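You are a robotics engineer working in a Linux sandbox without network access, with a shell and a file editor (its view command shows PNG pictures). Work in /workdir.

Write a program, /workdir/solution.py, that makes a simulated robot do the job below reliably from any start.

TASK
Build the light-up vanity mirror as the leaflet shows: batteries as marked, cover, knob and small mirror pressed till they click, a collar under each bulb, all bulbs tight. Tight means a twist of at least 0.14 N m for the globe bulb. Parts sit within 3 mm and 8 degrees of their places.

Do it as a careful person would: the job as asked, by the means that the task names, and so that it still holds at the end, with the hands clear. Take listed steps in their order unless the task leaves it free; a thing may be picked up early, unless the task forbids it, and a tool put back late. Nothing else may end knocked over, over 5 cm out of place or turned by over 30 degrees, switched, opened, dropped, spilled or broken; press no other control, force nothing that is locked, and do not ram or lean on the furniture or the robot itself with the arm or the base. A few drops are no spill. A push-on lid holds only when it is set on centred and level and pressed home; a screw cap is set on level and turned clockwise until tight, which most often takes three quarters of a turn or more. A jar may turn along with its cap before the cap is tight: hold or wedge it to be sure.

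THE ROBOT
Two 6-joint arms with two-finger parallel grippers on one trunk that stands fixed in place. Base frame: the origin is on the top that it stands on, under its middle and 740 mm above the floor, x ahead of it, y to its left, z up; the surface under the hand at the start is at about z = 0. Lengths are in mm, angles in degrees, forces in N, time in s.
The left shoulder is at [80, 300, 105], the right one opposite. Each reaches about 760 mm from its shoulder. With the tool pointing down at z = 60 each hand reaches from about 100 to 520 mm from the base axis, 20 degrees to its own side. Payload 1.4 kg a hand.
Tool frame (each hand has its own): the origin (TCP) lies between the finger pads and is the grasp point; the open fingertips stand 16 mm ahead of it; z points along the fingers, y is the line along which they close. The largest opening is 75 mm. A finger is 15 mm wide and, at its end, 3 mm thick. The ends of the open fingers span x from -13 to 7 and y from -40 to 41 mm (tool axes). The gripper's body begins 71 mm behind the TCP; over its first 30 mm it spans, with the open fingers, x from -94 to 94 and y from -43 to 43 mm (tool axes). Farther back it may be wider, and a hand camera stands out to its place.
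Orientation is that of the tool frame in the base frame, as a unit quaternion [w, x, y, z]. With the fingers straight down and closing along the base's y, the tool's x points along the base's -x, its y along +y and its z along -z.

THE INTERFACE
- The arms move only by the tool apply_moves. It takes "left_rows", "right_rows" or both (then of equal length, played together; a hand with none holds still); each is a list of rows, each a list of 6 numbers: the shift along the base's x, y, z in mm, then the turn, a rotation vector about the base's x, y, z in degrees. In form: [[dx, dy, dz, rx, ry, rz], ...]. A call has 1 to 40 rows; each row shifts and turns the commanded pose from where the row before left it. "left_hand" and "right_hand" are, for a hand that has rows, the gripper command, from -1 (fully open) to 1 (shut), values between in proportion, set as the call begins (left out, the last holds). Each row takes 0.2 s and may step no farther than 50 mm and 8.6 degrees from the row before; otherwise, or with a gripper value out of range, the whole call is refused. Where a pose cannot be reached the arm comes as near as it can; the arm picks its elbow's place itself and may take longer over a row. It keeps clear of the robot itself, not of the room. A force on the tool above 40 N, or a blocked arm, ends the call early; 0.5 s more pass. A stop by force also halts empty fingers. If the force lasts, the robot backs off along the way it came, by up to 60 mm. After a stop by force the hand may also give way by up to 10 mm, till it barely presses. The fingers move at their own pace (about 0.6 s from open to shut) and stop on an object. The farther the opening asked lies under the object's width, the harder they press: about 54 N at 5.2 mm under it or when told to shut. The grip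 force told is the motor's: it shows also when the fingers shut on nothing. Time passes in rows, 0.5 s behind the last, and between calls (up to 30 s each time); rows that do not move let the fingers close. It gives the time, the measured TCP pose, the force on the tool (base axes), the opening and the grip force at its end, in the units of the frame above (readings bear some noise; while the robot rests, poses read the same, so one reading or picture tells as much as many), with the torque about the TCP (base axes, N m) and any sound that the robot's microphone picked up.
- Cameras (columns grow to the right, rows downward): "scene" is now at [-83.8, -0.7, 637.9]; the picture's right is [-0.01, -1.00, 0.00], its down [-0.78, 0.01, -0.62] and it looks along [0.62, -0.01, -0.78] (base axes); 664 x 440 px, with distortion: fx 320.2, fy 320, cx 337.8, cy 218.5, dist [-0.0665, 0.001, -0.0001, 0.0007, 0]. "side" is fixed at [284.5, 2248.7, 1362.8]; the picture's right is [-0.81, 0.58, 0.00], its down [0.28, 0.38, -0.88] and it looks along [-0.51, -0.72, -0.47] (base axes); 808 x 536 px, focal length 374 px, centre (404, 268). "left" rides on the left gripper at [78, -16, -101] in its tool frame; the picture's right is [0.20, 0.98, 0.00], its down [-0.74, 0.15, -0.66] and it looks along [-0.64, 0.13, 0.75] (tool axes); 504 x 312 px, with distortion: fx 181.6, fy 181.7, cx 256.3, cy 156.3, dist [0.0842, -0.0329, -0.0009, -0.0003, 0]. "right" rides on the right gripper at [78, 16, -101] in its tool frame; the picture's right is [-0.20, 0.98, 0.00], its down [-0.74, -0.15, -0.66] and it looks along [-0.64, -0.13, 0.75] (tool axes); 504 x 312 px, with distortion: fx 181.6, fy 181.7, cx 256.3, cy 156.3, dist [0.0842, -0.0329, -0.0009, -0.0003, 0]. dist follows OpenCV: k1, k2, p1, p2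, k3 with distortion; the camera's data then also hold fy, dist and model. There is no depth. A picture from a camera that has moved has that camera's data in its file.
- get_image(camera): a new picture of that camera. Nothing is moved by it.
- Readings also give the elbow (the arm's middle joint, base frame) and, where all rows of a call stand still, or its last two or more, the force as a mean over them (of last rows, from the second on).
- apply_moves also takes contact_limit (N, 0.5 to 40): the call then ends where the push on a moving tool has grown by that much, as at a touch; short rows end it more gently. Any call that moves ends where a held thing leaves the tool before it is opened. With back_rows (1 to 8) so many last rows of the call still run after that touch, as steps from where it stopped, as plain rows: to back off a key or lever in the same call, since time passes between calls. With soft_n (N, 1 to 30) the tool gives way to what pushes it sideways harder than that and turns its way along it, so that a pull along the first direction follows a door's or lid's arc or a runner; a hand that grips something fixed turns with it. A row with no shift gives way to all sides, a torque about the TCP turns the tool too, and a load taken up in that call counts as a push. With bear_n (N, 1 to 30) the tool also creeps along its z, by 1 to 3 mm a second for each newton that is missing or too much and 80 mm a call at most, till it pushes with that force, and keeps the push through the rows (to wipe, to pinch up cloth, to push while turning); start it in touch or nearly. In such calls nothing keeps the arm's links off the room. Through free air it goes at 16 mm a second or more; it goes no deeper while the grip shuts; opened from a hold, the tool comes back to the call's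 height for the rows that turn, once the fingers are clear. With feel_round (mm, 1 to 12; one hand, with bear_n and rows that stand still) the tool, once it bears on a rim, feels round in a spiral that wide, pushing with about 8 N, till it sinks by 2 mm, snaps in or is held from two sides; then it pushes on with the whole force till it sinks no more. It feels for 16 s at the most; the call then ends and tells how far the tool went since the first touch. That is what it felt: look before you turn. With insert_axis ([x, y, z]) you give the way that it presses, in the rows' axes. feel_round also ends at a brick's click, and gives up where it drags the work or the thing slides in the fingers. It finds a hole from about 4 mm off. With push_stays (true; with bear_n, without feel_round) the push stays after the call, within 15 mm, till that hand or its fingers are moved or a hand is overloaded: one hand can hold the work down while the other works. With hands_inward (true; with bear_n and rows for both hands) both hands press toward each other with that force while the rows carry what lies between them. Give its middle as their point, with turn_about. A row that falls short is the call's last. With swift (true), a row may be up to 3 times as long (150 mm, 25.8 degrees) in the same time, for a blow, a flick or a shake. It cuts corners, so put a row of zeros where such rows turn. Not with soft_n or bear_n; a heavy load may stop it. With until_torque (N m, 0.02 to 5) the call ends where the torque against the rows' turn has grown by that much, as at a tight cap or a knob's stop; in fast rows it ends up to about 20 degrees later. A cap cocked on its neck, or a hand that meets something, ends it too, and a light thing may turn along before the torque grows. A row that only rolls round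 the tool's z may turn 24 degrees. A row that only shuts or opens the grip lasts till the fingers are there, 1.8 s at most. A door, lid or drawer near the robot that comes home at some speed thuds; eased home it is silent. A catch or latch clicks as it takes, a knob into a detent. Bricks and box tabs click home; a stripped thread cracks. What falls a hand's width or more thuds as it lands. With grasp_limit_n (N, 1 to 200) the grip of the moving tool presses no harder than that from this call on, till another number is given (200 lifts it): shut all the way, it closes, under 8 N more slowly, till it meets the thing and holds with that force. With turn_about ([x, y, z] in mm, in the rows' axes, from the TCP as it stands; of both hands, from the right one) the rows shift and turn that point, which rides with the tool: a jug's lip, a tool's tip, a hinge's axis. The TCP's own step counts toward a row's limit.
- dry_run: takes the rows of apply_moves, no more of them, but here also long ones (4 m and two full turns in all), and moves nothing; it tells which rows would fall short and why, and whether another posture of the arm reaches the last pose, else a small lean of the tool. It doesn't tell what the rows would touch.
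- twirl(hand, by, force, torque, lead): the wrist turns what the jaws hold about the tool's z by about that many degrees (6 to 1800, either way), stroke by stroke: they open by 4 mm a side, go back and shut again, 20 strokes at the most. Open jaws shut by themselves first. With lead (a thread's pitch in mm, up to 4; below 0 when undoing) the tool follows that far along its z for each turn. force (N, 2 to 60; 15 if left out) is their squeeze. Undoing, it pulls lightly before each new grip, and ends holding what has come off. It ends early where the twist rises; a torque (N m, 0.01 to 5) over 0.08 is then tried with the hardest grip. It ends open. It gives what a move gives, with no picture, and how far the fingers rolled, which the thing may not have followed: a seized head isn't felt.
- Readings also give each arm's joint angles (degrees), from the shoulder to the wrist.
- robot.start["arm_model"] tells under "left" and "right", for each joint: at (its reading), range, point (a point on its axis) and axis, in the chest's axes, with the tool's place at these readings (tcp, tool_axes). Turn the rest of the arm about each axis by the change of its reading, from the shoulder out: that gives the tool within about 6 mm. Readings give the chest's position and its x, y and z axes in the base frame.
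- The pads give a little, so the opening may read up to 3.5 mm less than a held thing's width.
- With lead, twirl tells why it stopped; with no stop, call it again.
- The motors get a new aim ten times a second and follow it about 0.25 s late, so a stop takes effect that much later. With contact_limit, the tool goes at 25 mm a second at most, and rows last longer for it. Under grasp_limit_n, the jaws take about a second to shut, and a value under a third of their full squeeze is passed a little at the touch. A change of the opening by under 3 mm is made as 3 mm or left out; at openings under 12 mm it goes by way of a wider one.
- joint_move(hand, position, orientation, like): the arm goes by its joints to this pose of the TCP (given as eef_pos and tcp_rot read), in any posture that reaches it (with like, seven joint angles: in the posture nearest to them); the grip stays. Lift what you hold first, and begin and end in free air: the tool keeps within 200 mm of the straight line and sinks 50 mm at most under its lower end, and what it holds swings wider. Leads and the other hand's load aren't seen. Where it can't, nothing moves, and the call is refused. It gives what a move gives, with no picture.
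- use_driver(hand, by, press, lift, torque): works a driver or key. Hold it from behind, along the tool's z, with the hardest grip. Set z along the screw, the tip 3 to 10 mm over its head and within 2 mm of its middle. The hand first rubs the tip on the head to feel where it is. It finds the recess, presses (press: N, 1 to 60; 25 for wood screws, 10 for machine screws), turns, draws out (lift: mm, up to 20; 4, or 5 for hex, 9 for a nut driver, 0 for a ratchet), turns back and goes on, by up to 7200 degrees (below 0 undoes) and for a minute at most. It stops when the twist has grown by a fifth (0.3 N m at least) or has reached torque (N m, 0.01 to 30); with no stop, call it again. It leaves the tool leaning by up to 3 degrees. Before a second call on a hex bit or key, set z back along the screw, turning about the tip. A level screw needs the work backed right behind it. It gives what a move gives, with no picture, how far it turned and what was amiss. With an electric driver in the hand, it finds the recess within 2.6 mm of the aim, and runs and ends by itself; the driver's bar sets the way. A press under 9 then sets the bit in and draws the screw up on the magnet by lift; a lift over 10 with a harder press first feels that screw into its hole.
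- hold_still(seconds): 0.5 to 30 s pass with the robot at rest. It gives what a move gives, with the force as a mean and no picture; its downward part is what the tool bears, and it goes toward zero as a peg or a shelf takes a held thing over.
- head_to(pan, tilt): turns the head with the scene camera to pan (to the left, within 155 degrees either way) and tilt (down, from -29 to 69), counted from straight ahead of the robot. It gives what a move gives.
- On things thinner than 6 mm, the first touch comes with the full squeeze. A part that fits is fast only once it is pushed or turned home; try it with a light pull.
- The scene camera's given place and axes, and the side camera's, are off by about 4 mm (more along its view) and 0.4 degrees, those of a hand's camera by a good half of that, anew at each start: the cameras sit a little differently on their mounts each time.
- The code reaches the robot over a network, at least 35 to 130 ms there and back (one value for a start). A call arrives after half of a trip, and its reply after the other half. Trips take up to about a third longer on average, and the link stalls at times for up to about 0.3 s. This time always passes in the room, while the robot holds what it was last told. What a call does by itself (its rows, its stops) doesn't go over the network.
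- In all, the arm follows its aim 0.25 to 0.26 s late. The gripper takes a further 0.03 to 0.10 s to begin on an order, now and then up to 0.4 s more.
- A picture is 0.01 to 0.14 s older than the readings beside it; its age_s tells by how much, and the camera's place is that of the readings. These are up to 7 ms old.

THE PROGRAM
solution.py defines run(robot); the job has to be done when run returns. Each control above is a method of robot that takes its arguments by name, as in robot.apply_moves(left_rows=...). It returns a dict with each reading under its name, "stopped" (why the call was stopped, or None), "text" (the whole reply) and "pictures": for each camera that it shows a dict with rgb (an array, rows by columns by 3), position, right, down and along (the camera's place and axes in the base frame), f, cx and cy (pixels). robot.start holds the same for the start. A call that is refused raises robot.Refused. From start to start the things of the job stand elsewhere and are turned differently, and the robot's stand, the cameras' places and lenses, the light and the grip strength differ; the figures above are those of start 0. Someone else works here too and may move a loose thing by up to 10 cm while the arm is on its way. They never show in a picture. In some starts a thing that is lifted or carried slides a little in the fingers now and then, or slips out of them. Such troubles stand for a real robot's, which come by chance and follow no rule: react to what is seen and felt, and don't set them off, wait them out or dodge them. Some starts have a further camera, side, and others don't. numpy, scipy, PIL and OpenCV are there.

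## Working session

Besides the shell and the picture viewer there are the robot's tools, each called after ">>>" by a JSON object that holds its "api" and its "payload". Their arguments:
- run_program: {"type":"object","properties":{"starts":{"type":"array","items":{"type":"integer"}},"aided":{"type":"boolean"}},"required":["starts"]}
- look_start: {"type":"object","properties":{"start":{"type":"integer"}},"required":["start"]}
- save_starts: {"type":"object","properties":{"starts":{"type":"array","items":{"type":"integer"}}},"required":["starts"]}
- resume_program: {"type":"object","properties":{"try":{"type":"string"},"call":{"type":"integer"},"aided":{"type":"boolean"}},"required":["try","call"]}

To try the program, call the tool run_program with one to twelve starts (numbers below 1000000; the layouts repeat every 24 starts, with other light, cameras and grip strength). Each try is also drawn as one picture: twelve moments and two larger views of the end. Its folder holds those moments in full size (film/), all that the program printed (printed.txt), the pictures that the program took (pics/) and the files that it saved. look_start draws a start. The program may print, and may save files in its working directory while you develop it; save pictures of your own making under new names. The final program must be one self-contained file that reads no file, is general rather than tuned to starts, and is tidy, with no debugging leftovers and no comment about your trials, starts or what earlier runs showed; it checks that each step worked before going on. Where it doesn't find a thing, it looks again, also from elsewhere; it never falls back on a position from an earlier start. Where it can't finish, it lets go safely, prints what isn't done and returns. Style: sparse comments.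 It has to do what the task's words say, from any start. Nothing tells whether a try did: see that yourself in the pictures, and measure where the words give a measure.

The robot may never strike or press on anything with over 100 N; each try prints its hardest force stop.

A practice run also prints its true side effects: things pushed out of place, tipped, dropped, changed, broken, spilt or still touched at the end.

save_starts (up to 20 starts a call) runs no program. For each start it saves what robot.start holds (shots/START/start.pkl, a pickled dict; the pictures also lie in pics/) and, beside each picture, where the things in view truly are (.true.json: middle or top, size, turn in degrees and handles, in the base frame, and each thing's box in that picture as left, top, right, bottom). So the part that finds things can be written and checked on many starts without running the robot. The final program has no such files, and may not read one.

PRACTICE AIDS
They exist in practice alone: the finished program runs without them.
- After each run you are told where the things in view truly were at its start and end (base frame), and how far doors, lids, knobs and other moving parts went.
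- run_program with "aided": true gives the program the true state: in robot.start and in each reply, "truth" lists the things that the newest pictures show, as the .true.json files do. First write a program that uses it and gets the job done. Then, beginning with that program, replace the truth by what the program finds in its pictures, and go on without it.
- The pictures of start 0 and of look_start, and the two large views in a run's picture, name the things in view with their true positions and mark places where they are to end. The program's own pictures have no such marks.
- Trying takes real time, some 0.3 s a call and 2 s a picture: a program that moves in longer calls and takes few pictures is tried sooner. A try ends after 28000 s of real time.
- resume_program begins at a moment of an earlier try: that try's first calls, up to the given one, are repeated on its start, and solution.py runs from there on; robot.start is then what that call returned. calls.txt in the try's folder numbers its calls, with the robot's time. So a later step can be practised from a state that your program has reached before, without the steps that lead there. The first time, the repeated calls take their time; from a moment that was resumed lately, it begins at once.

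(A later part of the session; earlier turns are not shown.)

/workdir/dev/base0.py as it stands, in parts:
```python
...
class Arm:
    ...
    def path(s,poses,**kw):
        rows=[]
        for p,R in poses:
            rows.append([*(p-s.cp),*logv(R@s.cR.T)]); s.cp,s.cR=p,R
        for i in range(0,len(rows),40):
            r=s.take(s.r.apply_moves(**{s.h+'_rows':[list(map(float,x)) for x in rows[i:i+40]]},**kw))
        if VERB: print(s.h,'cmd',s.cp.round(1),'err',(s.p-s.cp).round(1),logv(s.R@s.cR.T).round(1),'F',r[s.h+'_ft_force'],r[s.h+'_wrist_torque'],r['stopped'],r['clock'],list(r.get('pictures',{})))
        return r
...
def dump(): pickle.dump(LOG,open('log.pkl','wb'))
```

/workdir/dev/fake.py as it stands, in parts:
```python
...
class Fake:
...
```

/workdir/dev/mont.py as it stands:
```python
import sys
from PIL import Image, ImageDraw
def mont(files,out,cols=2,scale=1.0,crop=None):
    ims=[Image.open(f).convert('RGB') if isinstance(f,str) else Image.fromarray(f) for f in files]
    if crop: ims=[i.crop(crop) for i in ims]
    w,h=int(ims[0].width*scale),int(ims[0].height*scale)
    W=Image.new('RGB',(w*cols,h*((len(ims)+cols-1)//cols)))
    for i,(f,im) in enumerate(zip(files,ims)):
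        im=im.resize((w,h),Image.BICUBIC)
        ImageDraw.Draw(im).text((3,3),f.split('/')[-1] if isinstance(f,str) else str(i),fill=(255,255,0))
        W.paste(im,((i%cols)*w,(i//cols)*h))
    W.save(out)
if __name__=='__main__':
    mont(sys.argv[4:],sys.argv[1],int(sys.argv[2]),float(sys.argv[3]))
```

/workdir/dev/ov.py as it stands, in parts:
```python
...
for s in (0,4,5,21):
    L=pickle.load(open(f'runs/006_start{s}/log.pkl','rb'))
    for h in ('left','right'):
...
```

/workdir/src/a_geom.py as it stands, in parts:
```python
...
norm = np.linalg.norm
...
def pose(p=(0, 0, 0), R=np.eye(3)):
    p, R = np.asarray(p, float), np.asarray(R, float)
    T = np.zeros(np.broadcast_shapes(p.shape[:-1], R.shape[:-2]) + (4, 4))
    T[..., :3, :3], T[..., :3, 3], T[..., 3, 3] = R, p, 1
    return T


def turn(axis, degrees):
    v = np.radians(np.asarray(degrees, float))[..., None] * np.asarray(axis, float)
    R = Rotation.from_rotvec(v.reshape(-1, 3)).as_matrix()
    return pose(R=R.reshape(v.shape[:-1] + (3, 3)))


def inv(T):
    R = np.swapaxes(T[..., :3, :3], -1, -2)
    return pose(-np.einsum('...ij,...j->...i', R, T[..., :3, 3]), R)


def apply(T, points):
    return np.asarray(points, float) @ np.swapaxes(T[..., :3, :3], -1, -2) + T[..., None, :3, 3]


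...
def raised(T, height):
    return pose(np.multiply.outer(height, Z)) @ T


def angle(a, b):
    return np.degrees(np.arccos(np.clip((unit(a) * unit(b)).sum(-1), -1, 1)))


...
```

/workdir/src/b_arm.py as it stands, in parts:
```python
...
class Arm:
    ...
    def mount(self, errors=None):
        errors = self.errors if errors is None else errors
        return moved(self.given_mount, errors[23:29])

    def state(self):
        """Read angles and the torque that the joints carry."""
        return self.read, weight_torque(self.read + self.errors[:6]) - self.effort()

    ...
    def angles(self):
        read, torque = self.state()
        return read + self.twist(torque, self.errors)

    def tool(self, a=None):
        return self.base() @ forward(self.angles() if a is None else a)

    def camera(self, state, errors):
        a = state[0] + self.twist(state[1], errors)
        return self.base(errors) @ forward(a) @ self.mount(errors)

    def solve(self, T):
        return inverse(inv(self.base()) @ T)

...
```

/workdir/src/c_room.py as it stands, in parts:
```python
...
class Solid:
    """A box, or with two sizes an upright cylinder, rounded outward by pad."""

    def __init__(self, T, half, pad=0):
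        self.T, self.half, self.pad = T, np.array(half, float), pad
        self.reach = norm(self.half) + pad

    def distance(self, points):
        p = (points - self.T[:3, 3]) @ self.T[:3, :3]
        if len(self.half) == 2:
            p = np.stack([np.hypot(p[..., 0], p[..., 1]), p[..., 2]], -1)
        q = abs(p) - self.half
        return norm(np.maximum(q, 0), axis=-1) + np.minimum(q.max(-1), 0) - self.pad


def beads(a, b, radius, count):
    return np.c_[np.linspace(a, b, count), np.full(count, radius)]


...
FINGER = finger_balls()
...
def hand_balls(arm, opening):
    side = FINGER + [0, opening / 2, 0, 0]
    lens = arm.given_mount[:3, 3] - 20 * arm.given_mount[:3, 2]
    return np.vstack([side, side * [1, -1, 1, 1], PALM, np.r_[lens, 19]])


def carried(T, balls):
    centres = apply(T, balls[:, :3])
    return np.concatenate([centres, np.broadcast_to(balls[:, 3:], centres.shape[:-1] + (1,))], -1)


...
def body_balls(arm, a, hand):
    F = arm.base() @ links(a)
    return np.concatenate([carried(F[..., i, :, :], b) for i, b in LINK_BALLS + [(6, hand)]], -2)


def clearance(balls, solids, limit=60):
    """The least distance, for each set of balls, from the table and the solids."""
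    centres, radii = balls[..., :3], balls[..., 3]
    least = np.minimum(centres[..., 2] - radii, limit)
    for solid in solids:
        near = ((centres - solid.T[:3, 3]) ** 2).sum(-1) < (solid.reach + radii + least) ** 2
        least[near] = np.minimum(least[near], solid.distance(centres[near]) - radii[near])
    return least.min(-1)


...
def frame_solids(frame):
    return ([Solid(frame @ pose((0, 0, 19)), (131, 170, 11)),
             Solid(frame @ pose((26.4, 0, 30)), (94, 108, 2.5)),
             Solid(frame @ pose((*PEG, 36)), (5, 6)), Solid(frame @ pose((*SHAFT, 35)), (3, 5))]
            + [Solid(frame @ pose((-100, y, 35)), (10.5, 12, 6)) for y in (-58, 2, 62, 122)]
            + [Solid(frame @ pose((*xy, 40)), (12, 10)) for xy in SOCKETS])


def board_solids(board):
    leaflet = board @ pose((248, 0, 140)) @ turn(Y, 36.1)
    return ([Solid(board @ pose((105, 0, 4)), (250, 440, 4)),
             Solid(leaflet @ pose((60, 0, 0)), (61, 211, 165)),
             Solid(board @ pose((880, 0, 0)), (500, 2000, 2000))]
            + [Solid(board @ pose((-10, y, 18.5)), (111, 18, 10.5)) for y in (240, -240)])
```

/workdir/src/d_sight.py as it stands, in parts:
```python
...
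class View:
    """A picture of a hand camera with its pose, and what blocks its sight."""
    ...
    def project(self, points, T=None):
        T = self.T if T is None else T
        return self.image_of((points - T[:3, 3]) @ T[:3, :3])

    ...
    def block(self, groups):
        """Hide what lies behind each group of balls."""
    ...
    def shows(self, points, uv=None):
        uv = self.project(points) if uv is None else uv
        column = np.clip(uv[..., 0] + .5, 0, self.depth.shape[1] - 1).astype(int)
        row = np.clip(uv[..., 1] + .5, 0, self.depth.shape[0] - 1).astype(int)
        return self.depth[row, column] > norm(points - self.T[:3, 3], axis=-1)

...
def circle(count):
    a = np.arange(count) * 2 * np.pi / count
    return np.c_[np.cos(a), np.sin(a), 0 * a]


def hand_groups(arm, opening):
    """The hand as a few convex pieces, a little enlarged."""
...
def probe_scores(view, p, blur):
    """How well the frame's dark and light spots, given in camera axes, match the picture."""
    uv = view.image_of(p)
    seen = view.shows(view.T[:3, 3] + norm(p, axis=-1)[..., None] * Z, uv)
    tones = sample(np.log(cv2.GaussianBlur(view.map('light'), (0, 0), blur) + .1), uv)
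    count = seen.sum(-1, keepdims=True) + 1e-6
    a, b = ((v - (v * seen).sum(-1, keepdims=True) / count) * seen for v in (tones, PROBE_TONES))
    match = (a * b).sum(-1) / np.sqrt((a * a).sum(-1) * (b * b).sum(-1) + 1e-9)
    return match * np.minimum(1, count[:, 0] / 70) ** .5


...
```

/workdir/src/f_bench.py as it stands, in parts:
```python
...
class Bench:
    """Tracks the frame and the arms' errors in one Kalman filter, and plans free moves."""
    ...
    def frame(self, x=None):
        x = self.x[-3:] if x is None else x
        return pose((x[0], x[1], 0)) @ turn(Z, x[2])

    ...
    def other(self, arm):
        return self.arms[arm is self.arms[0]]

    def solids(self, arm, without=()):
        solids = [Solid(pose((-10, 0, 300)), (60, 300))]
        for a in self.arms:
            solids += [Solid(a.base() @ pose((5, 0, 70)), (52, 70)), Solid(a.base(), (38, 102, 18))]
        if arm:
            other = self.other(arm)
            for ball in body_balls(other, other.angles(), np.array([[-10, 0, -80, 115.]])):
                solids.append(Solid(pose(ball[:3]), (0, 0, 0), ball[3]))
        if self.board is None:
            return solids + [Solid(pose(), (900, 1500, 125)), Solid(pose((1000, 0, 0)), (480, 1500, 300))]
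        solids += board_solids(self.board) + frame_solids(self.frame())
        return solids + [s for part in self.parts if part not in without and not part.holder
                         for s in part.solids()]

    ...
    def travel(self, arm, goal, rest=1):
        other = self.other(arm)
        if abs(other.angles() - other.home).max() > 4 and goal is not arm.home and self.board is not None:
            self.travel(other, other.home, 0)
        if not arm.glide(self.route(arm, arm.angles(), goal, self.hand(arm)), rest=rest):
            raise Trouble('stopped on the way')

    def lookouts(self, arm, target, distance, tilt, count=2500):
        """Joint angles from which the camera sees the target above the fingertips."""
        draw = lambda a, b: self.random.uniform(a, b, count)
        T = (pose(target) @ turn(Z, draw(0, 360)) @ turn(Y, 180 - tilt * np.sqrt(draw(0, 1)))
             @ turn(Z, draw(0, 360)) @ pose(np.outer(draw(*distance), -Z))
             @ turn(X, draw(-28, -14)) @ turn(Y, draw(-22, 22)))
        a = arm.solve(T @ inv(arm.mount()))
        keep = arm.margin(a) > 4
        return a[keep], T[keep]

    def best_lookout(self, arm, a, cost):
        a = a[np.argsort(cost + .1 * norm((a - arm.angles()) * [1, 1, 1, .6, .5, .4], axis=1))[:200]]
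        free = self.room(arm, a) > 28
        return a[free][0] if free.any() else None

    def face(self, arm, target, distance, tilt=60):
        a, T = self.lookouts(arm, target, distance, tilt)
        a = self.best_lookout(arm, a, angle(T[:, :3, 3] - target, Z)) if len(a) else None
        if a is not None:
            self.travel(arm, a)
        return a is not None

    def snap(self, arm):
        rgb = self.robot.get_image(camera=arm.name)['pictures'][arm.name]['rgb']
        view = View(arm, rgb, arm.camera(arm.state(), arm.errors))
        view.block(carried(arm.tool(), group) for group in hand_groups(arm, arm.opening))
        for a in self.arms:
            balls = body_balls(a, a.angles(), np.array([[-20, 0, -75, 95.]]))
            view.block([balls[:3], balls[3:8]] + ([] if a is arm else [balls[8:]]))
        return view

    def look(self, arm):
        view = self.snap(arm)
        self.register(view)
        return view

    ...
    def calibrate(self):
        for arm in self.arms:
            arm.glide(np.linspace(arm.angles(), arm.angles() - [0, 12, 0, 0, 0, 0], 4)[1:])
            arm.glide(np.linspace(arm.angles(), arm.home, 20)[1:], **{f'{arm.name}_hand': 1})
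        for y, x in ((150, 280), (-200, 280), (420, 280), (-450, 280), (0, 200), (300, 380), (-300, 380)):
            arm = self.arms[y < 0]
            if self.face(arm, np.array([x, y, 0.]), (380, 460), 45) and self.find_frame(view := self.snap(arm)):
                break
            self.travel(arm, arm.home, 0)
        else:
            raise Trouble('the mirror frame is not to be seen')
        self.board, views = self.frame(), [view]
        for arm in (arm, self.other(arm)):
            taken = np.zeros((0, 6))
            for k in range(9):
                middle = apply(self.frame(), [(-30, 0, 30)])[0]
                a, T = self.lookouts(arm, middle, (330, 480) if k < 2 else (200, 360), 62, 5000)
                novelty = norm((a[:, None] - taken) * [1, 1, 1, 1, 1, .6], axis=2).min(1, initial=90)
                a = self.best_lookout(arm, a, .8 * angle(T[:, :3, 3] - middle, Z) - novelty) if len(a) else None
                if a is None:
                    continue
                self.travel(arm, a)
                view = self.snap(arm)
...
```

```bash
cd /workdir; cat > src/e_parts.py <<'E'


# ------------------------------------------------------------------- parts

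DOWN = pose(R=np.diag([-1, 1, -1]))


def ring_of(radius, ball, count):
    return np.c_[radius * circle(count), np.full(count, ball)]


class Part:
    """A loose part. T is its pose in the room, or in the tool while it is held."""
    turns = np.arange(0, 360, 15)
    tilts = np.array([0, 10, -10, 20, -20, 30, -30, 38, -38, 45, -45])
    grip, push = 30, 26

    def __init__(self, T):
        self.T, self.holder, self.fitted, self.views = T, None, False, []

    def solids(self):
        return [Solid(self.T, (self.width / 2, self.half))]

    def spheres(self, tool):
        return carried(tool @ self.T if self.holder else self.T, self.balls)

    def alike(self):
        """The turns that leave the part looking the same."""
        return turn(Z, self.turns)

    def pinches(self, spins, tilts, places=(0,), leans=(0,)):
        spin, tilt, place, lean = np.array(list(itertools.product(spins, tilts, places, leans)), float).T
        height = 3.5 - self.half + 6 * np.cos(np.radians(tilt)) + 5 * abs(np.sin(np.radians(tilt)))
        G = (pose(np.outer(place, X)) @ turn(X, lean) @ turn(Z, spin) @ pose(np.outer(height, Z))
             @ turn(Y, tilt) @ DOWN @ pose((-2, 0, -10)))
        return G, .012 * tilt ** 2 + .03 * lean ** 2 + .4 * abs(place)

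    def grasps(self):
        """Tool poses in the part's axes, and what each costs."""
        return self.pinches(self.turns, self.tilts)


class Battery(Part):
    """Lies along x, with the plus end ahead."""
    name, width, half, seat = 'battery', 14, 7, 38
    balls = beads((-19, 0, 0), (19, 0, 0), 7, 6)

    def solids(self):
        return [Solid(self.T @ turn(Y, 90), (7, 25))]

    def alike(self):
        return turn(X, [0, 10, -10, 20, -20, 30, -30])

    def grasps(self):
        return self.pinches((0, 180), self.tilts, leans=(0, 10, -10, 20, -20, 30, -30))


class Cover(Part):
    name, width, half, seat = 'cover', 30, 10, 40
    turns = np.array([0, 180])
    balls = np.vstack([beads((-89, y, 0), (89, y, 0), 10, 14) for y in (5, -5)])

    def solids(self):
        return [Solid(self.T, (98.5, 15, 10))]

    def grasps(self):
        return self.pinches(self.turns, self.tilts, (0, 15, -15, 35, -35, 60, -60, 85, -85))


class Knob(Part):
    name, width, half, seat = 'knob', 26, 8, 39
    balls = ring_of(5, 8, 6)


class Mirror(Part):
    name, width, half, seat = 'small mirror', 56, 7, 40
    balls = ring_of(21, 7, 14)


class Collar(Part):
    name, width, half, seat = 'collar', 44, 9, 39
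    balls = ring_of(13, 9, 10)


class Bulb(Part):
    """The origin is the globe's middle, and the thread points down its z."""
    name, width, half, seat = 'bulb', 40, 20, 92
    balls = np.array([[0, 0, 0, 20], [0, 0, -21, 11], [0, 0, -33, 7], [0, 0, -39, 7.]])

    def solids(self):
        return [Solid(self.T, (0, 0, 0), 20), Solid(self.T @ pose((0, 0, -22)), (11, 8)),
                Solid(self.T @ pose((0, 0, -38)), (7, 8))]

    def grasps(self):
        spin, tilt = np.array(list(itertools.product(self.turns, range(-110, 111, 5))), float).T
        return turn(Z, spin) @ turn(Y, tilt) @ DOWN @ pose((0, 0, -4)), 0 * tilt
E
cat > src/g_plan.py <<'E'


# ---------------------------------------------------------- choosing a grasp

def spread_for(part):
    return min(75, part.width + 20)


class Planner:
    def __init__(self, bench):
        self.bench = bench

    def rate(self, arm, part, T, opening, rise, strict=True):
        """The cost of putting the tool at each pose from above; infinite where it can't."""
        cost = np.full(len(T), np.inf)
        a, above = arm.solve(T), arm.solve(raised(T, rise))
        margin = np.minimum(arm.margin(a), arm.margin(above))
        ok = (margin > 2.5) & (T[:, 2, 2] < -.55)
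        if not ok.any():
            return cost
        solids, hand = self.bench.solids(arm, [part]), hand_balls(arm, opening)
        near = [s for s in solids if s.distance(T[ok][:, :3, 3]).min() < 330]
        floors = [s for s in near if s.floor]
        things = [s for s in near if not s.floor]
        low, high = body_balls(arm, a[ok], hand), body_balls(arm, above[ok], hand)
        room = np.minimum(clearance(low, things, table=False), clearance(high, things, table=False))
        body = clearance(np.delete(low, np.s_[10:10 + 2 * len(FINGER)], 1), floors + things)
        tips = clearance(low, floors)
        penalty = (40 * np.exp(-room / 2.5) + 40 * np.exp(-body / 5) + 30 * np.exp(-margin[ok] / 5)
                   + .008 * angle(T[ok][:, :3, 2], -Z) ** 2 + .02 * abs(a[ok][:, 5]))
        cost[ok] = np.where((room > (1 if strict else -4)) & (body > 3) & (tips > .5), penalty, np.inf)
        return cost

    def outlook(self, arm, T):
        """A cost for seeing little of the frame from these tool poses."""
        p = apply(inv(T @ arm.mount()) @ self.bench.frame(), PROBES[::3])
        x, y = p[..., 0] / p[..., 2], p[..., 1] / p[..., 2]
        seen = (p[..., 2] > 30) & (abs(x) < 1.25) & (abs(y) < .8) & ((y < -.2) | (abs(x) > .55))
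        return 25 * np.exp(-seen.sum(-1) / 12)

    def table(self, arm, part, start, goals, G, grasp_cost, fitting):
        """The cheapest way to take the part at start and set it at one of the goals."""
        first = grasp_cost + self.rate(arm, part, start @ G, spread_for(part), 30)
        best = (np.inf, None, None)
        order = [i for i in np.argsort(first) if np.isfinite(first[i])]
        known = {}
        for i in order:
            if first[i] > best[0]:
                break
            T = goals @ G[i]
            keys = [t.round(2).tobytes() for t in T + 1e-7]
            if any(key not in known for key in keys):
                cost = self.rate(arm, part, T, part.width + 8, 22)
                known.update(zip(keys, cost + (self.outlook(arm, T) if fitting else 0)))
            cost = first[i] + np.array([known[key] for key in keys])
            if cost.min() < best[0]:
                best = (cost.min(), G[i], goals[cost.argmin()])
        return best
E
python3 - <<'E'
s=open('/workdir/src/c_room.py').read()
s=s.replace("""    def __init__(self, T, half, pad=0):
        self.T, self.half, self.pad = T, np.array(half, float), pad
""","""    def __init__(self, T, half, pad=0, floor=False):
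        self.T, self.half, self.pad, self.floor = T, np.array(half, float), pad, floor
""")
s=s.replace("def clearance(balls, solids, limit=60):","def clearance(balls, solids, table=True):")
s=s.replace("least = np.minimum(centres[..., 2] - radii, limit)","least = np.minimum(centres[..., 2] - radii, 45) if table else np.full(radii.shape, 45.)")
s=s.replace("(131, 170, 11))","(131, 170, 11), floor=True)").replace("(94, 108, 2.5))","(94, 108, 2.3), floor=True)").replace("(250, 440, 4))","(250, 440, 4), floor=True)")
open('/workdir/src/c_room.py','w').write(s)
s=open('/workdir/src/f_bench.py').read()
s+='''
    def survey(self):
        """Pictures of the table all round the frame, each spot from two or more places."""
        cells = apply(self.board, list(itertools.product(range(-320, 281, 25), range(-525, 526, 25), [20])))
        fixed = self.solids(None, self.parts)
        cells = cells[(cells[:, 0] > 0) & (clearance(np.c_[cells + 22 * Z, 0 * cells[:, 0]][:, None], fixed) > 0)
                      & (frame_solids(self.frame())[0].distance(cells) > 0)]
        need, views = np.full(len(cells), 1.5), []

        def worth(T):
            sight = T[..., None, :3, 3] - cells
            far = norm(sight, axis=-1)
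            hidden = np.any([board_solids(self.board)[1].distance(cells + k * sight) < 10 for k in (.15, .35, .6)], 0)
            return np.minimum(1, (330 / far) ** 2 * (sight[..., 2] / far) ** 1.5) * ~hidden

        for arm in sorted(self.arms, key=lambda a: abs(a.angles() - a.home).max() < 4):
            targets = cells[self.random.choice(len(cells), 70)]
            a, T = map(np.concatenate, zip(*(self.lookouts(arm, t, (230, 380), 60, 150) for t in targets)))
            keep = self.random.permutation(len(a))[:500]
            keep = keep[self.room(arm, a[keep]) > 40]
            a, T = a[keep], T[keep]
            blank = self.blank(arm)
            p = apply(inv(T), cells)
            gives = worth(T) * blank.shows(apply(blank.T, p.reshape(-1, 3)).reshape(p.shape))
            gives *= gives > .15
            for _ in range(8):
                gain = np.minimum(gives, need).sum(1)
                if not len(gain) or gain.max() < 14:
                    break
                best = (gain - .05 * norm(a - arm.angles(), axis=1)).argmax()
                self.travel(arm, a[best])
                views.append(self.look(arm))
                need = np.maximum(0, need - gives[best] * views[-1].shows(cells))
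                gives[norm(T[:, :3, 3] - T[best, :3, 3], axis=1) < 70] = 0
        return views
'''
s=s.replace("""    def snap(self, arm):
        rgb = self.robot.get_image(camera=arm.name)['pictures'][arm.name]['rgb']
        view = View(arm, rgb, arm.camera(arm.state(), arm.errors))
        view.block(carried(arm.tool(), group) for group in hand_groups(arm, arm.opening))
""","""    def blank(self, arm, rgb=None):
        view = View(arm, np.zeros((*arm.size, 3)) if rgb is None else rgb, arm.camera(arm.state(), arm.errors))
        view.block(carried(arm.tool(), group) for group in hand_groups(arm, arm.opening))
        return view

    def snap(self, arm):
        view = self.blank(arm, self.robot.get_image(camera=arm.name)['pictures'][arm.name]['rgb'])
""")
open('/workdir/src/f_bench.py','w').write(s)
E
cat > dev/x2.py <<'E'

import pickle, traceback
def dumpviews(B,views,extra):
    out=[dict(h=v.arm.name,rgb=v.raw,state=v.state,opening=v.opening,T=v.T,local=v.local,quality=v.quality,depth=v.depth.astype(np.uint16),truth=v.truth,tag=getattr(v,'tag','')) for v in views]
    pickle.dump(dict(views=out,x=B.x,P=B.P,board=B.board,white=[a.white for a in B.arms],lens=[a.lens for a in B.arms],mount=[a.given_mount for a in B.arms],**extra),open('log.pkl','wb'))
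def spy(robot,B):
    ALL=[]; last={}
    gi=robot.get_image; sn=B.snap
    class P:
        def __getattr__(s,k): return getattr(robot,k)
        def get_image(s,**k):
            last['r']=gi(**k); return last['r']
    B.robot=P()
    def snap(arm):
        v=sn(arm); v.raw=last['r']['pictures'][arm.name]['rgb']; v.truth=last['r'].get('truth'); ALL.append(v); return v
    B.snap=snap
    return ALL
E
cat > dev/x3.py <<'E'
def run(robot):
    B=Bench(robot); ALL=spy(robot,B); n=0
    try:
        B.calibrate(); n=len(ALL); B.survey()
        for a in B.arms: B.travel(a,a.home,0)
    except Exception: print(traceback.format_exc()[-600:])
    dumpviews(B,ALL,dict(ncal=n))
E
sed -i "s/\*\*{f'{arm.name}_hand': 1})/**{f'{arm.name}_hand': .9})/" src/f_bench.py
cat > dev/t1.py <<'E'
import sys,time
for f in 'src/a_geom src/b_arm src/c_room src/d_sight src/e_parts src/f_bench src/g_plan dev/fake'.split(): exec(compile(open(f+'.py').read().replace('~keep','np.logical_not(keep)'),f,'exec'))
np.set_printoptions(precision=2,suppress=True,linewidth=220)
for s in (0,2,18):
    t=time.time(); R=Fake(s); B=Bench(R); V=B.calibrate(); V=B.survey()
    print(s,B.x[-3:],R.clock,R.calls,R.pics,time.time()-t,[(v.arm.name[0],*map(int,v.T[:3,3])) for v in V])
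E
python3 dev/t1.py
```

```text
0 [338.45  63.92  -0.56] 150.6 33 25 3.0299301147460938 [('r', 285, -182, 338), ('r', 420, -285, 306), ('r', 168, 81, 313), ('r', 235, -443, 276), ('r', 267, 155, 253), ('r', 430, -143, 297), ('r', 127, 162, 336), ('r', 334, 166, 219), ('l', 317, 424, 272), ('l', 229, 416, 292), ('l', 376, 491, 286), ('l', 427, 387, 213), ('l', 119, 94, 305)]Traceback (most recent call last):
  File "/workdir/dev/t1.py", line 5, in <module>
    t=time.time(); R=Fake(s); B=Bench(R); V=B.calibrate(); V=B.survey()
                                                             ~~~~~~~~^^
  File "src/f_bench", line 257, in survey
  File "src/f_bench", line 80, in travel
  File "src/f_bench", line 73, in route
Trouble: no free way
```

```bash
cd /workdir; python3 - <<'E'
s=open('/workdir/src/f_bench.py').read()
s=s.replace("""            targets = cells[self.random.choice(len(cells), 70)]
""","""            own = cells[:, 1] * arm.foot[1, 3] > 0
            if not own.any():
                continue
            self.park(self.other(arm))
            targets = self.random.choice(cells[own], 70)
""")
s=s.replace("gain = np.minimum(gives, need).sum(1)","gain = np.minimum(gives, need)[:, own].sum(1)").replace("gain.max() < 14","gain.max() < 9")
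s=s.replace("""        other = self.other(arm)
        if abs(other.angles() - other.home).max() > 4 and goal is not arm.home and self.board is not None:
            self.travel(other, other.home, 0)
        if not""","""        if not""")
s=s.replace("""    def lookouts(self""","""    def park(self, arm):
        if abs(arm.angles() - arm.home).max() > 4:
            self.travel(arm, arm.home, 0)

    def lookouts(self""")
s=s.replace("""            self.travel(arm, arm.home, 0)
        else:""","""            self.park(arm)
        else:""")
s=s.replace("""            taken = np.zeros((0, 6))
""","""            self.park(self.other(arm))
            taken = np.zeros((0, 6))
""")
s=s.replace("""        a, T = self.lookouts(arm, target, distance, tilt)
        a = self""","""        self.park(self.other(arm))
        a, T = self.lookouts(arm, target, distance, tilt)
        a = self""")
open('/workdir/src/f_bench.py','w').write(s)
E
sed -i 's/for s in (0,2,18)/for s in range(24)/; s/,\[(v.arm.name\[0\],\*map(int,v.T\[:3,3\])) for v in V\])/,"".join(v.arm.name[0] for v in V))/' dev/t1.py; python3 dev/t1.py
```

```text
0 [338.49  64.14  -0.5 ] 150.99999999999997 35 27 3.377251386642456 rrrrrrrllllllll
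1 [300.37 218.14  -0.31] 139.0 31 25 3.0759410858154297 rrrrrllllllll
2 [ 338.91 -226.2    -0.05] 149.20000000000002 31 25 3.243083953857422 rrrrrrrrlllll
3 [340.36  64.6   -1.15] 141.60000000000002 34 27 3.2221925258636475 rrrrrrrllllllll
4 [296.59 120.72   0.49] 131.39999999999998 31 24 4.0809667110443115 rrrrrrllllll
5 [352.6   24.42   0.68] 146.99999999999997 33 26 4.155186414718628 rrrrrrrlllllll
6 [344.69 164.58  -0.82] 144.99999999999997 31 25 3.666205406188965 rrrrrllllllll
7 [351.29  70.38  -0.37] 155.79999999999998 35 27 3.5593910217285156 rrrrrrrllllllll
8 [295.39 221.68  -0.02] 135.8 32 26 3.259321451187134 rrrrrrllllllll
9 [340.81 169.71  -0.  ] 135.39999999999995 33 26 3.1602742671966553 rrrrrrllllllll
10 [349.35  71.91   0.63] 150.99999999999997 34 27 3.384129285812378 rrrrrrrllllllll
11 [346.04 167.47  -0.22] 145.99999999999997 33 26 3.652482509613037 rrrrrrllllllll
12 [299.34 123.13   0.91] 160.20000000000002 35 26 3.5231659412384033 rrrrrrllllllll
13 [ 337.53 -232.38   -0.44] 150.99999999999997 31 24 3.7644333839416504 rrrrrrrrllll
14 [348.46 116.32  -0.82] 153.59999999999997 33 26 3.497352361679077 rrrrrrllllllll
15 [337.11 174.29   1.06] 147.0 32 26 3.263977289199829 rrrrrrllllllll
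16 [346.44  66.79  -0.11] 147.99999999999997 33 26 3.308800220489502 rrrrrrrlllllll
17 [290.44 320.68   0.32] 141.60000000000002 31 24 3.296403169631958 rrrrllllllll
18 [300.13 519.59   0.08] 148.20000000000002 31 22 4.268173456192017 llllllllr
19 [339.53  67.13  -0.12] 147.99999999999997 33 26 3.118960380554199 rrrrrrrlllllll
20 [343.35  74.14   0.35] 152.6 34 27 3.465663433074951 rrrrrrrllllllll
21 [349.53  65.64  -0.5 ] 140.0 33 26 3.3265721797943115 rrrrrrllllllll
22 [341.9  169.86   0.31] 154.6 32 26 3.2084124088287354 rrrrrrllllllllTraceback (most recent call last):
  File "/workdir/dev/t1.py", line 5, in <module>
    t=time.time(); R=Fake(s); B=Bench(R); V=B.calibrate(); V=B.survey()
                                            ~~~~~~~~~~~^^
  File "src/f_bench", line 208, in calibrate
Trouble: the mirror frame is not to be seen
```

```bash
cd /workdir; cat > dev/t2.py <<'E'
import sys,time
for f in 'src/a_geom src/b_arm src/c_room src/d_sight src/e_parts src/f_bench src/g_plan dev/fake'.split(): exec(compile(open(f+'.py').read().replace('~keep','np.logical_not(keep)'),f,'exec'))
np.set_printoptions(precision=2,suppress=True,linewidth=220)
R=Fake(23); B=Bench(R)
ff=B.find_frame; rg=B.register; fa=B.face; ims=[]
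def f(v): ims.append(v.rgb.astype(np.uint8)); r=ff(v); print('find',r,v.T[:3,3]); return r
def g(v): x=B.x[-3:].copy(); r=rg(v); print('  reg',x,r,v.quality); return r
def h(*a): r=fa(*a); print('face',a[1],r); return r
B.find_frame=f;B.register=g;B.face=h
try: B.calibrate()
except Exception as e: print(e)
sys.path.insert(0,'dev'); from mont import mont; mont(ims,'v/a.png',4,.6)
E
python3 dev/t2.py
```

```text
face [280. 150.   0.] True
  reg [ 150. -464.  -30.] False (np.int64(0), np.int64(226), np.float64(9.16604493331791e-31))
  reg [ 174. -416.  -30.] False (np.int64(1), np.int64(217), np.float64(0.04736446850759839))
  reg [ 198. -380.  -30.] False (np.int64(0), np.int64(230), np.float64(1.9852944215318253e-30))
find False [230.08 235.94 371.83]
face [ 280. -200.    0.] True
  reg [150. 352.  20.] False (np.int64(22), np.int64(228), np.float64(1.2242943855820725))
  reg [162. 268.  10.] False (np.int64(19), np.int64(227), np.float64(19.074906359411045))
  reg [ 258. -392.   30.] False (np.int64(0), np.int64(121), np.float64(7.2722432321654785e-31))
find False [ 235.15 -250.98  374.67]
face [280. 420.   0.] False
face [ 280. -450.    0.] True
  reg [ 186. -260.  -20.] False (np.int64(0), np.int64(146), np.float64(1.2256639986145992e-30))
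  reg [ 270. -212.  -10.] False (np.int64(0), np.int64(70), np.float64(1.0915753258382039e-32))
  reg [ 438. -716.   10.] False (np.int64(0), np.int64(124), np.float64(6.5450372188033025e-31))
find False [ 217.16 -386.16  385.5 ]
face [200.   0.   0.] True
  reg [ 318. -224.   20.] False (np.int64(0), np.int64(115), np.float64(1.6993219798259326e-31))
  reg [ 390. -200.   20.] False (np.int64(0), np.int64(170), np.float64(8.059811235681811e-32))
  reg [258. 160.   0.] False (np.int64(15), np.int64(173), np.float64(0.7038381034290967))
find False [232.87 -25.34 382.71]
face [380. 300.   0.] True
  reg [246. 148.   0.] False (np.int64(33), np.int64(185), np.float64(0.6565611791072511))
  reg [378. 520.  10.] False (np.int64(41), np.int64(148), np.float64(7.525678603187934))
  reg [414. 112. -30.] False (np.int64(0), np.int64(125), np.float64(1.2747635777994672e-30))
find False [372.22 260.35 384.95]
face [ 380. -300.    0.] True
  reg [ 174. -164.   10.] False (np.int64(0), np.int64(123), np.float64(8.092016968156947e-31))
  reg [ 174. -224.    0.] False (np.int64(0), np.int64(136), np.float64(7.292604551539668e-31))
  reg [ 294. -140.   10.] False (np.int64(0), np.int64(146), np.float64(1.457339886127628e-30))
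find False [ 311.42 -254.46  410.73]
the mirror frame is not to be seen
```

```bash
cd /workdir; python3 - <<'E'
s=open('/workdir/src/f_bench.py').read()
s=s.replace("""        a = a[np.argsort(cost + .1 * norm((a - arm.angles()) * [1, 1, 1, .6, .5, .4], axis=1))[:200]]
        free = self.room(arm, a) > 28
        return a[free][0] if free.any() else None
""","""        a = a[np.argsort(cost + .1 * norm((a - arm.angles()) * [1, 1, 1, .6, .5, .4], axis=1))]
        for some in np.array_split(a, len(a) // 100 + 1):
            free = self.room(arm, some) > 28
            if free.any():
                return some[free][0]
        return None
""")
s=s.replace("Solid(pose((1000, 0, 0)), (480, 1500, 300))","Solid(pose((1000, 0, 0)), (490, 1500, 280))")
s=s.replace("((150, 280), (-200, 280), (420, 280), (-450, 280), (0, 200), (300, 380), (-300, 380)):","((150, 280), (450, 280), (-200, 280), (-500, 280), (0, 200), (300, 380), (650, 250),\n                     (-300, 380), (100, 400), (-700, 250)):")
open('/workdir/src/f_bench.py','w').write(s)
s=open('/workdir/src/d_sight.py').read()
s=s.replace("np.sqrt((a * a).sum(-1) * (b * b).sum(-1) + 1e-9)","np.sqrt((a * a + .01 * seen).sum(-1) * (b * b).sum(-1) + 1e-9)")
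open('/workdir/src/d_sight.py','w').write(s)
E
python3 dev/t2.py | head; python3 dev/t1.py | awk '{printf "%s ", $0; if (NR%2==0) print ""}' | cut -c1-200 | tail -4; cat src/[a-g]_*.py dev/x2.py dev/x3.py > solution.py
```

```text
face [280. 150.   0.] True
  reg [ 174. -416.  -30.] False (np.int64(1), np.int64(217), np.float64(0.04736446850215913))
  reg [ 198. -368.  -30.] False (np.int64(1), np.int64(219), np.float64(0.045422177084696216))
  reg [ 150. -452.  -30.] False (np.int64(0), np.int64(213), np.float64(1.1248964437680657e-30))
find False [230.08 235.94 371.83]
face [280. 450.   0.] True
  reg [294. 496.   0.] True (np.int64(211), np.int64(222), np.float64(0.7966474451152291))
find True [233.08 397.74 378.66]
  reg [296.12 500.96  -2.84] True (np.int64(173), np.int64(193), np.float64(3.887902917021087))
  reg [299.82 509.39  -2.42] True (np.int64(148), np.int64(160), np.float64(3.690464700176494))
0 [338.53  64.02  -0.52] 151.79999999999998 35 27 3.1258156299591064 rrrrrrrrlllllll 1 [300.07 218.87  -0.22] 130.8 32 26 2.801069498062134 rrrrrrllllllll 
2 [ 339.08 -225.83   -0.01] 148.60000000000002 31 25 3.105560302734375 rrrrrrrrlllll 3 [340.5   64.15  -1.22] 143.39999999999998 33 26 2.863131284713745 rrrrrrrlllllll 
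4 [296.54 120.56   0.46] 139.79999999999998 33 26 3.347442150115967 rrrrrrllllllll Traceback (most recent call last):
  File "/workdir/dev/t1.py", line 5, in <module>
    t=time.time(); R=Fake(s); B=Bench(R); V=B.calibrate(); V=B.survey()
                                                             ~~~~~~~~^^
  File "src/f_bench", line 268, in survey
  File "src/f_bench", line 77, in travel
  File "src/f_bench", line 73, in route
Trouble: no free way
```

>>> {"api": "run_program", "payload": {"starts": [2,5,18], "aided": true}}

```text
start 2: the program ran to its end; ended at 160 s after 59 calls; force stops 0; side effects: none; picture: runs/011_start2/film.png
truly, at the start (base frame, mm): bulb collar middle [453.0, 72.0, 17.0], turned 171.0 degrees; bulb collar middle [250.0, -548.0, 17.0], turned -90.0 degrees; bulb collar middle [315.0, -547.0, 17.0], turned -150.0 degrees; bulb collar middle [527.0, -573.0, 17.0], turned -156.0 degrees; globe bulb middle [385.0, 97.0, 25.0], turned 37.0 degrees; globe bulb middle [481.0, 156.0, 25.0], turned 47.0 degrees; globe bulb middle [303.0, -423.0, 25.0], turned 12.0 degrees; globe bulb middle [452.0, -544.0, 25.0], turned -14.0 degrees; globe bulb middle [436.0, -426.0, 32.0], turned -59.0 degrees; battery middle [337.0, -715.0, 7.0], turned 178.0 degrees; battery middle [281.0, -623.0, 15.0], turned -90.0 degrees; battery middle [327.0, -623.0, 15.0], turned -90.0 degrees; battery cover middle [335.0, 163.0, 18.0], turned 0.0 degrees; dimmer knob middle [270.0, -683.0, 12.0], turned 156.0 degrees; magnifying mirror middle [462.0, -685.0, 12.0], turned 22.0 degrees; pink pyjama shorts middle [376.0, -834.0, 34.0], its own corners (two of the hem, then the upper outer ends) [[386.0, -788.0, 1.0], [257.0, -797.0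, 1.0], [258.0, -901.0, 5.0], [406.0, -927.0, 2.0]], the middle of its top edge [300.0, -854.0, 1.0], 18% lying open
truly, at the end (base frame, mm): bulb collar middle [306.0, 101.0, 17.0], turned 169.0 degrees; bulb collar middle [453.0, 72.0, 17.0], turned 171.0 degrees; bulb collar middle [250.0, -548.0, 17.0], turned -90.0 degrees; bulb collar middle [315.0, -547.0, 17.0], turned -150.0 degrees; bulb collar middle [527.0, -573.0, 17.0], turned -156.0 degrees; globe bulb middle [385.0, 97.0, 25.0], turned 37.0 degrees; globe bulb middle [481.0, 156.0, 25.0], turned 47.0 degrees; globe bulb middle [452.0, -544.0, 25.0], turned -14.0 degrees; globe bulb middle [436.0, -426.0, 32.0], turned -59.0 degrees; battery middle [337.0, -715.0, 7.0], turned 178.0 degrees; battery middle [281.0, -623.0, 15.0], turned -90.0 degrees; battery middle [327.0, -623.0, 15.0], turned -90.0 degrees; battery cover middle [335.0, 163.0, 18.0], turned 0.0 degrees; dimmer knob middle [270.0, -683.0, 12.0], turned 156.0 degrees; magnifying mirror middle [462.0, -685.0, 12.0], turned 22.0 degrees; mirror frame middle [345.0, -230.0, 29.0], turned -90.0 degrees

start 5: the program ran to its end; ended at 157 s after 64 calls; force stops 0; side effects: none; picture: runs/011_start5/film.png
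truly, at the start (base frame, mm): bulb collar middle [335.0, 338.0, 17.0], turned -90.0 degrees; bulb collar middle [420.0, 338.0, 17.0], turned -90.0 degrees; bulb collar middle [230.0, -264.0, 17.0], turned 2.0 degrees; bulb collar middle [315.0, -282.0, 17.0], turned -108.0 degrees; bulb collar middle [420.0, -298.0, 17.0], turned -90.0 degrees; globe bulb middle [250.0, 260.0, 44.0], turned -90.0 degrees; globe bulb middle [508.0, 319.0, 25.0], turned 57.0 degrees; globe bulb middle [417.0, 216.0, 32.0], turned -150.0 degrees; globe bulb middle [342.0, -175.0, 25.0], turned 177.0 degrees; globe bulb middle [488.0, -252.0, 25.0], turned 149.0 degrees; globe bulb middle [546.0, -388.0, 25.0], turned -91.0 degrees; battery middle [385.0, -471.0, 7.0], turned -174.0 degrees; battery middle [281.0, -373.0, 15.0], turned -90.0 degrees; battery middle [327.0, -373.0, 15.0], turned -90.0 degrees; battery cover middle [368.0, 436.0, 18.0], turned -154.0 degrees; magnifying mirror middle [403.0, -393.0, 15.0], turned 10.0 degrees
truly, at the end (base frame, mm): bulb collar middle [181.0, 406.0, 13.0], turned -92.0 degrees; bulb collar middle [335.0, 338.0, 17.0], turned -90.0 degrees; bulb collar middle [420.0, 338.0, 17.0], turned -90.0 degrees; bulb collar middle [230.0, -264.0, 17.0], turned 2.0 degrees; bulb collar middle [315.0, -282.0, 17.0], turned -108.0 degrees; bulb collar middle [420.0, -298.0, 17.0], turned -90.0 degrees; globe bulb middle [250.0, 260.0, 44.0], turned -90.0 degrees; globe bulb middle [508.0, 319.0, 25.0], turned 57.0 degrees; globe bulb middle [417.0, 216.0, 32.0], turned -150.0 degrees; globe bulb middle [342.0, -175.0, 25.0], turned 177.0 degrees; globe bulb middle [488.0, -252.0, 25.0], turned 149.0 degrees; globe bulb middle [546.0, -388.0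, 25.0], turned -91.0 degrees; battery middle [385.0, -471.0, 7.0], turned -174.0 degrees; battery middle [281.0, -373.0, 15.0], turned -90.0 degrees; battery middle [327.0, -373.0, 15.0], turned -90.0 degrees; battery cover middle [368.0, 436.0, 18.0], turned -154.0 degrees

start 18: the program ran to its end; ended at 81 s after 30 calls; force stops 0; side effects: none; picture: runs/011_start18/film.png
truly, at the start (base frame, mm): bulb collar middle [329.0, 67.0, 14.0], turned -13.0 degrees; bulb collar middle [505.0, 163.0, 17.0], turned -82.0 degrees; globe bulb middle [468.0, 253.0, 25.0], turned -82.0 degrees; globe bulb middle [369.0, 280.0, 44.0], turned -101.0 degrees; globe bulb middle [388.0, 195.0, 25.0], turned -107.0 degrees; battery middle [323.0, 210.0, 15.0], turned 88.0 degrees; battery middle [327.0, 144.0, 15.0], turned -6.0 degrees; battery cover middle [389.0, 928.0, 18.0], turned -177.0 degrees; magnifying mirror middle [434.0, 78.0, 15.0], turned -46.0 degrees; pink pyjama shorts middle [326.0, -84.0, 34.0], its own corners (two of the hem, then the upper outer ends) [[336.0, -38.0, 1.0], [207.0, -47.0, 1.0], [208.0, -151.0, 5.0], [356.0, -177.0, 2.0]], the middle of its top edge [250.0, -104.0, 1.0], 18% lying open; craft board middle [400.0, 520.0, 15.0], turned -90.0 degrees; mirror frame middle [295.0, 520.0, 29.0], turned -90.0 degrees; leaflet middle [544.0, 520.0, 141.0], turned -90.0 degrees
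truly, at the end (base frame, mm): bulb collar middle [280.0, 806.0, 17.0], turned -141.0 degrees; bulb collar middle [465.0, 819.0, 17.0], turned 179.0 degrees; bulb collar middle [178.0, 219.0, 17.0], turned -171.0 degrees; globe bulb middle [410.0, 863.0, 25.0], turned -6.0 degrees; globe bulb middle [409.0, 789.0, 24.0], turned -27.0 degrees; battery middle [323.0, 210.0, 15.0], turned 88.0 degrees; battery cover middle [389.0, 928.0, 18.0], turned -177.0 degrees; dimmer knob middle [256.0, 229.0, 16.0], turned 68.0 degrees; mirror frame middle [295.0, 520.0, 29.0], turned -90.0 degrees; craft board middle [400.0, 520.0, 15.0], turned -90.0 degrees; leaflet middle [544.0, 520.0, 141.0], turned -90.0 degrees
Traceback (most recent call last):
  File "solution.py", line 979, in run
    B.calibrate(); n=len(ALL); B.survey()
    ~~~~~~~~~~~^^
  File "solution.py", line 852, in calibrate
    self.travel(arm, a)
    ~~~~~~~~~~~^^^^^^^^
  File "solution.py", line 705, in travel
    if not arm.glide(self.route(arm, arm.angles(), goal, self.hand(arm)), rest=rest):
                     ~~~~~~~~~~^^^^^^^^^^^^^^^^^^^^^^^^^^^^^^^^^^^^^^^^^
  File "solution.py", line 701, in route
    raise Trouble('no free way')
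<run_path>.Trouble: no free way
```

```bash
cd /workdir; cat > dev/lib.py <<'E'
import sys,time,pickle,glob,os
os.chdir('/workdir'); sys.path.insert(0,'dev')
for f in sorted(glob.glob('src/[a-y]_*.py'))+['dev/fake.py']: exec(compile(open(f).read().replace('~keep','np.logical_not(keep)'),f,'exec'))
np.set_printoptions(precision=2,suppress=True,linewidth=220)
from mont import mont
def load(path):
    D=pickle.load(open(path+'/log.pkl','rb')); seed=int(path.split('start')[-1]); R=Fake(seed); B=Bench(R)
    B.x[:]=D['x'];B.P=D['P'];B.board=D['board']; V=[]
    for a,w,l,m in zip(B.arms,D['white'],D['lens'],D['mount']): a.white,a.lens,a.given_mount=w,l,m
    for d in D['views']:
        a=B.arms[d['h']=='right']; v=View(a,d['rgb'],d['T']); v.raw=d['rgb']; v.state=d['state']; v.opening=d['opening']; v.local=d['local']; v.quality=d['quality']; v.depth=d['depth'].astype(np.float32); v.truth=d['truth']; v.tag=d['tag']; V.append(v)
    B.W=B.board@inv(R.F)
    return D,B,V
def draw(v,pts=(),scale=1,mask=False,crop=None,text=''):
    im=v.raw.copy()
    if mask: im[v.depth<1000,2]=160
    im=cv2.resize(im,None,fx=scale,fy=scale,interpolation=cv2.INTER_CUBIC)
    for P,c in pts:
        for u in (v.project(P) if P.shape[-1]==3 else P).reshape(-1,2): cv2.circle(im,tuple((((u+.5)*scale-.5)*8).astype(int)),6,c,-1,cv2.LINE_AA,3)
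    if crop is not None:
        u=(v.project(np.array(crop[0]))+.5)*scale; h=crop[1]; im=cv2.getRectSubPix(im,(2*h,2*h),(float(round(u[0]))+.5,float(round(u[1]))+.5))
    if text: cv2.putText(im,text,(2,im.shape[0]-4),0,.4,(255,255,0))
    return im
E
cat > dev/t1.py <<'E'
exec(open('dev/lib.py').read())
for s in (2,5,18):
    D,B,V=load(f'runs/011_start{s}'); print(s,B.x[-3:],[(v.arm.name[0],*map(int,v.quality),v.local is not None) for v in V]); print(B.x[:29],'\n',B.x[29:58],D['white'])
    if s==5: mont([draw(v,[(apply(B.frame(),np.vstack([l[0] for l in FRAME_LINES])),(0,255,0))],mask=True) for v in V[12:24]],'v/a.png',4,.8)
E
python3 dev/t1.py
```

```text
2 [ 331.56 -232.15   -0.32] [('l', 197, 265, 2, True), ('l', 193, 236, 3, True), ('l', 135, 181, 2, True), ('l', 108, 142, 5, True), ('l', 171, 195, 5, True), ('l', 99, 131, 3, True), ('r', 127, 169, 2, True), ('r', 158, 172, 3, True), ('r', 160, 188, 2, True), ('r', 133, 179, 8, True), ('r', 91, 138, 6, True), ('r', 100, 147, 2, True), ('r', 0, 0, 0, False), ('r', 0, 0, 0, False), ('r', 24, 30, 1, True), ('r', 116, 157, 5, True), ('r', 189, 203, 1, True), ('r', 141, 244, 0, True), ('r', 182, 259, 6, True), ('r', 0, 0, 0, False), ('l', 0, 0, 0, False), ('l', 0, 0, 0, False), ('l', 0, 0, 0, False), ('l', 132, 193, 0, True), ('l', 0, 0, 0, False)]
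[-0.33 -0.09  0.34  2.39 -0.42 -1.26  0.05  0.05  0.05  0.24  0.23  0.23  0.18  0.14  0.14  0.14  0.15  0.11  4.29  1.4  -1.98  0.12 -1.09 -0.19  1.5   1.95  0.11 -0.17 -0.05] 
 [-0.27 -0.07  0.31  1.53 -0.16  0.38  0.05  0.05  0.03  0.21  0.25  0.23  0.14  0.21  0.14  0.16  0.15  0.12 -3.23 -1.97 -0.7  -0.2  -1.1   2.27  0.7  -3.34 -0.08 -0.21 -0.  ] [array([231.89, 211.31, 194.06], dtype=float32), array([235.29, 212.98, 191.18], dtype=float32)]
5 [330.46  19.95  -0.18] [('l', 163, 224, 1, True), ('l', 174, 208, 2, True), ('l', 158, 204, 2, True), ('l', 119, 141, 3, True), ('l', 149, 186, 1, True), ('l', 164, 230, 5, True), ('r', 154, 235, 0, True), ('r', 146, 203, 7, True), ('r', 115, 198, 2, True), ('r', 54, 102, 4, True), ('r', 60, 130, 0, True), ('r', 82, 161, 0, True), ('r', 0, 0, 0, False), ('r', 10, 15, 0, False), ('r', 18, 21, 1, False), ('r', 124, 171, 0, True), ('r', 0, 0, 0, False), ('r', 78, 175, 4, True), ('r', 0, 0, 0, False), ('r', 69, 81, 1, True), ('l', 43, 55, 1, True), ('l', 0, 0, 0, False), ('l', 41, 44, 1, True), ('l', 95, 120, 1, True), ('l', 100, 122, 3, True), ('l', 131, 166, 2, True), ('l', 0, 0, 0, False), ('l', 0, 0, 0, False)]
[-0.31  0.26  0.06  2.53  0.99 -0.04  0.05  0.05  0.03  0.23  0.23  0.23  0.14  0.14  0.14  0.13  0.15  0.12  0.02 -2.58 -3.43 -0.09 -1.34 -1.16 -0.21 -0.58  0.15 -0.12  0.01] 
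 [-0.65  0.32  0.48  2.6   1.04 -1.25  0.05  0.03  0.05  0.22  0.25  0.23  0.16  0.14  0.14  0.16  0.17  0.13  1.15  2.35 -1.64  0.06 -1.24  1.35  1.62 -0.58 -0.11  0.11 -0.04] [array([246.08, 213.63, 188.95], dtype=float32), array([224.34, 203.73, 184.87], dtype=float32)]
18 [300.4  514.98  -1.34] [('l', 14, 182, 0, False), ('l', 147, 213, 3, True), ('l', 149, 193, 0, True), ('l', 170, 238, 0, True), ('l', 113, 141, 5, True), ('l', 94, 136, 3, True), ('l', 85, 165, 5, True), ('r', 116, 218, 14, True), ('r', 110, 216, 14, True), ('r', 91, 161, 1, True), ('r', 64, 164, 12, False)]
[-1.56 -0.68  0.17 -1.9   0.05  2.4   0.05  0.05  0.04  0.22  0.23  0.23  0.14  0.14  0.14  0.14  0.15  0.15 -5.37 -0.01 -0.01  0.06 -0.62  0.17 -0.24 -0.34 -0.16 -0.13  0.04] 
 [-0.43  0.24  0.29  1.48 -0.98 -5.14  0.05  0.04  0.05  0.23  0.23  0.23  0.13  0.14  0.14  0.14  0.14  0.15  5.95 -0.09  0.9  -0.07 -1.08  0.34 -2.14  0.17 -0.38 -0.23 -0.04] [array([226.21, 214.97, 202.61], dtype=float32), array([254.27, 254.1 , 252.84], dtype=float32)]
```

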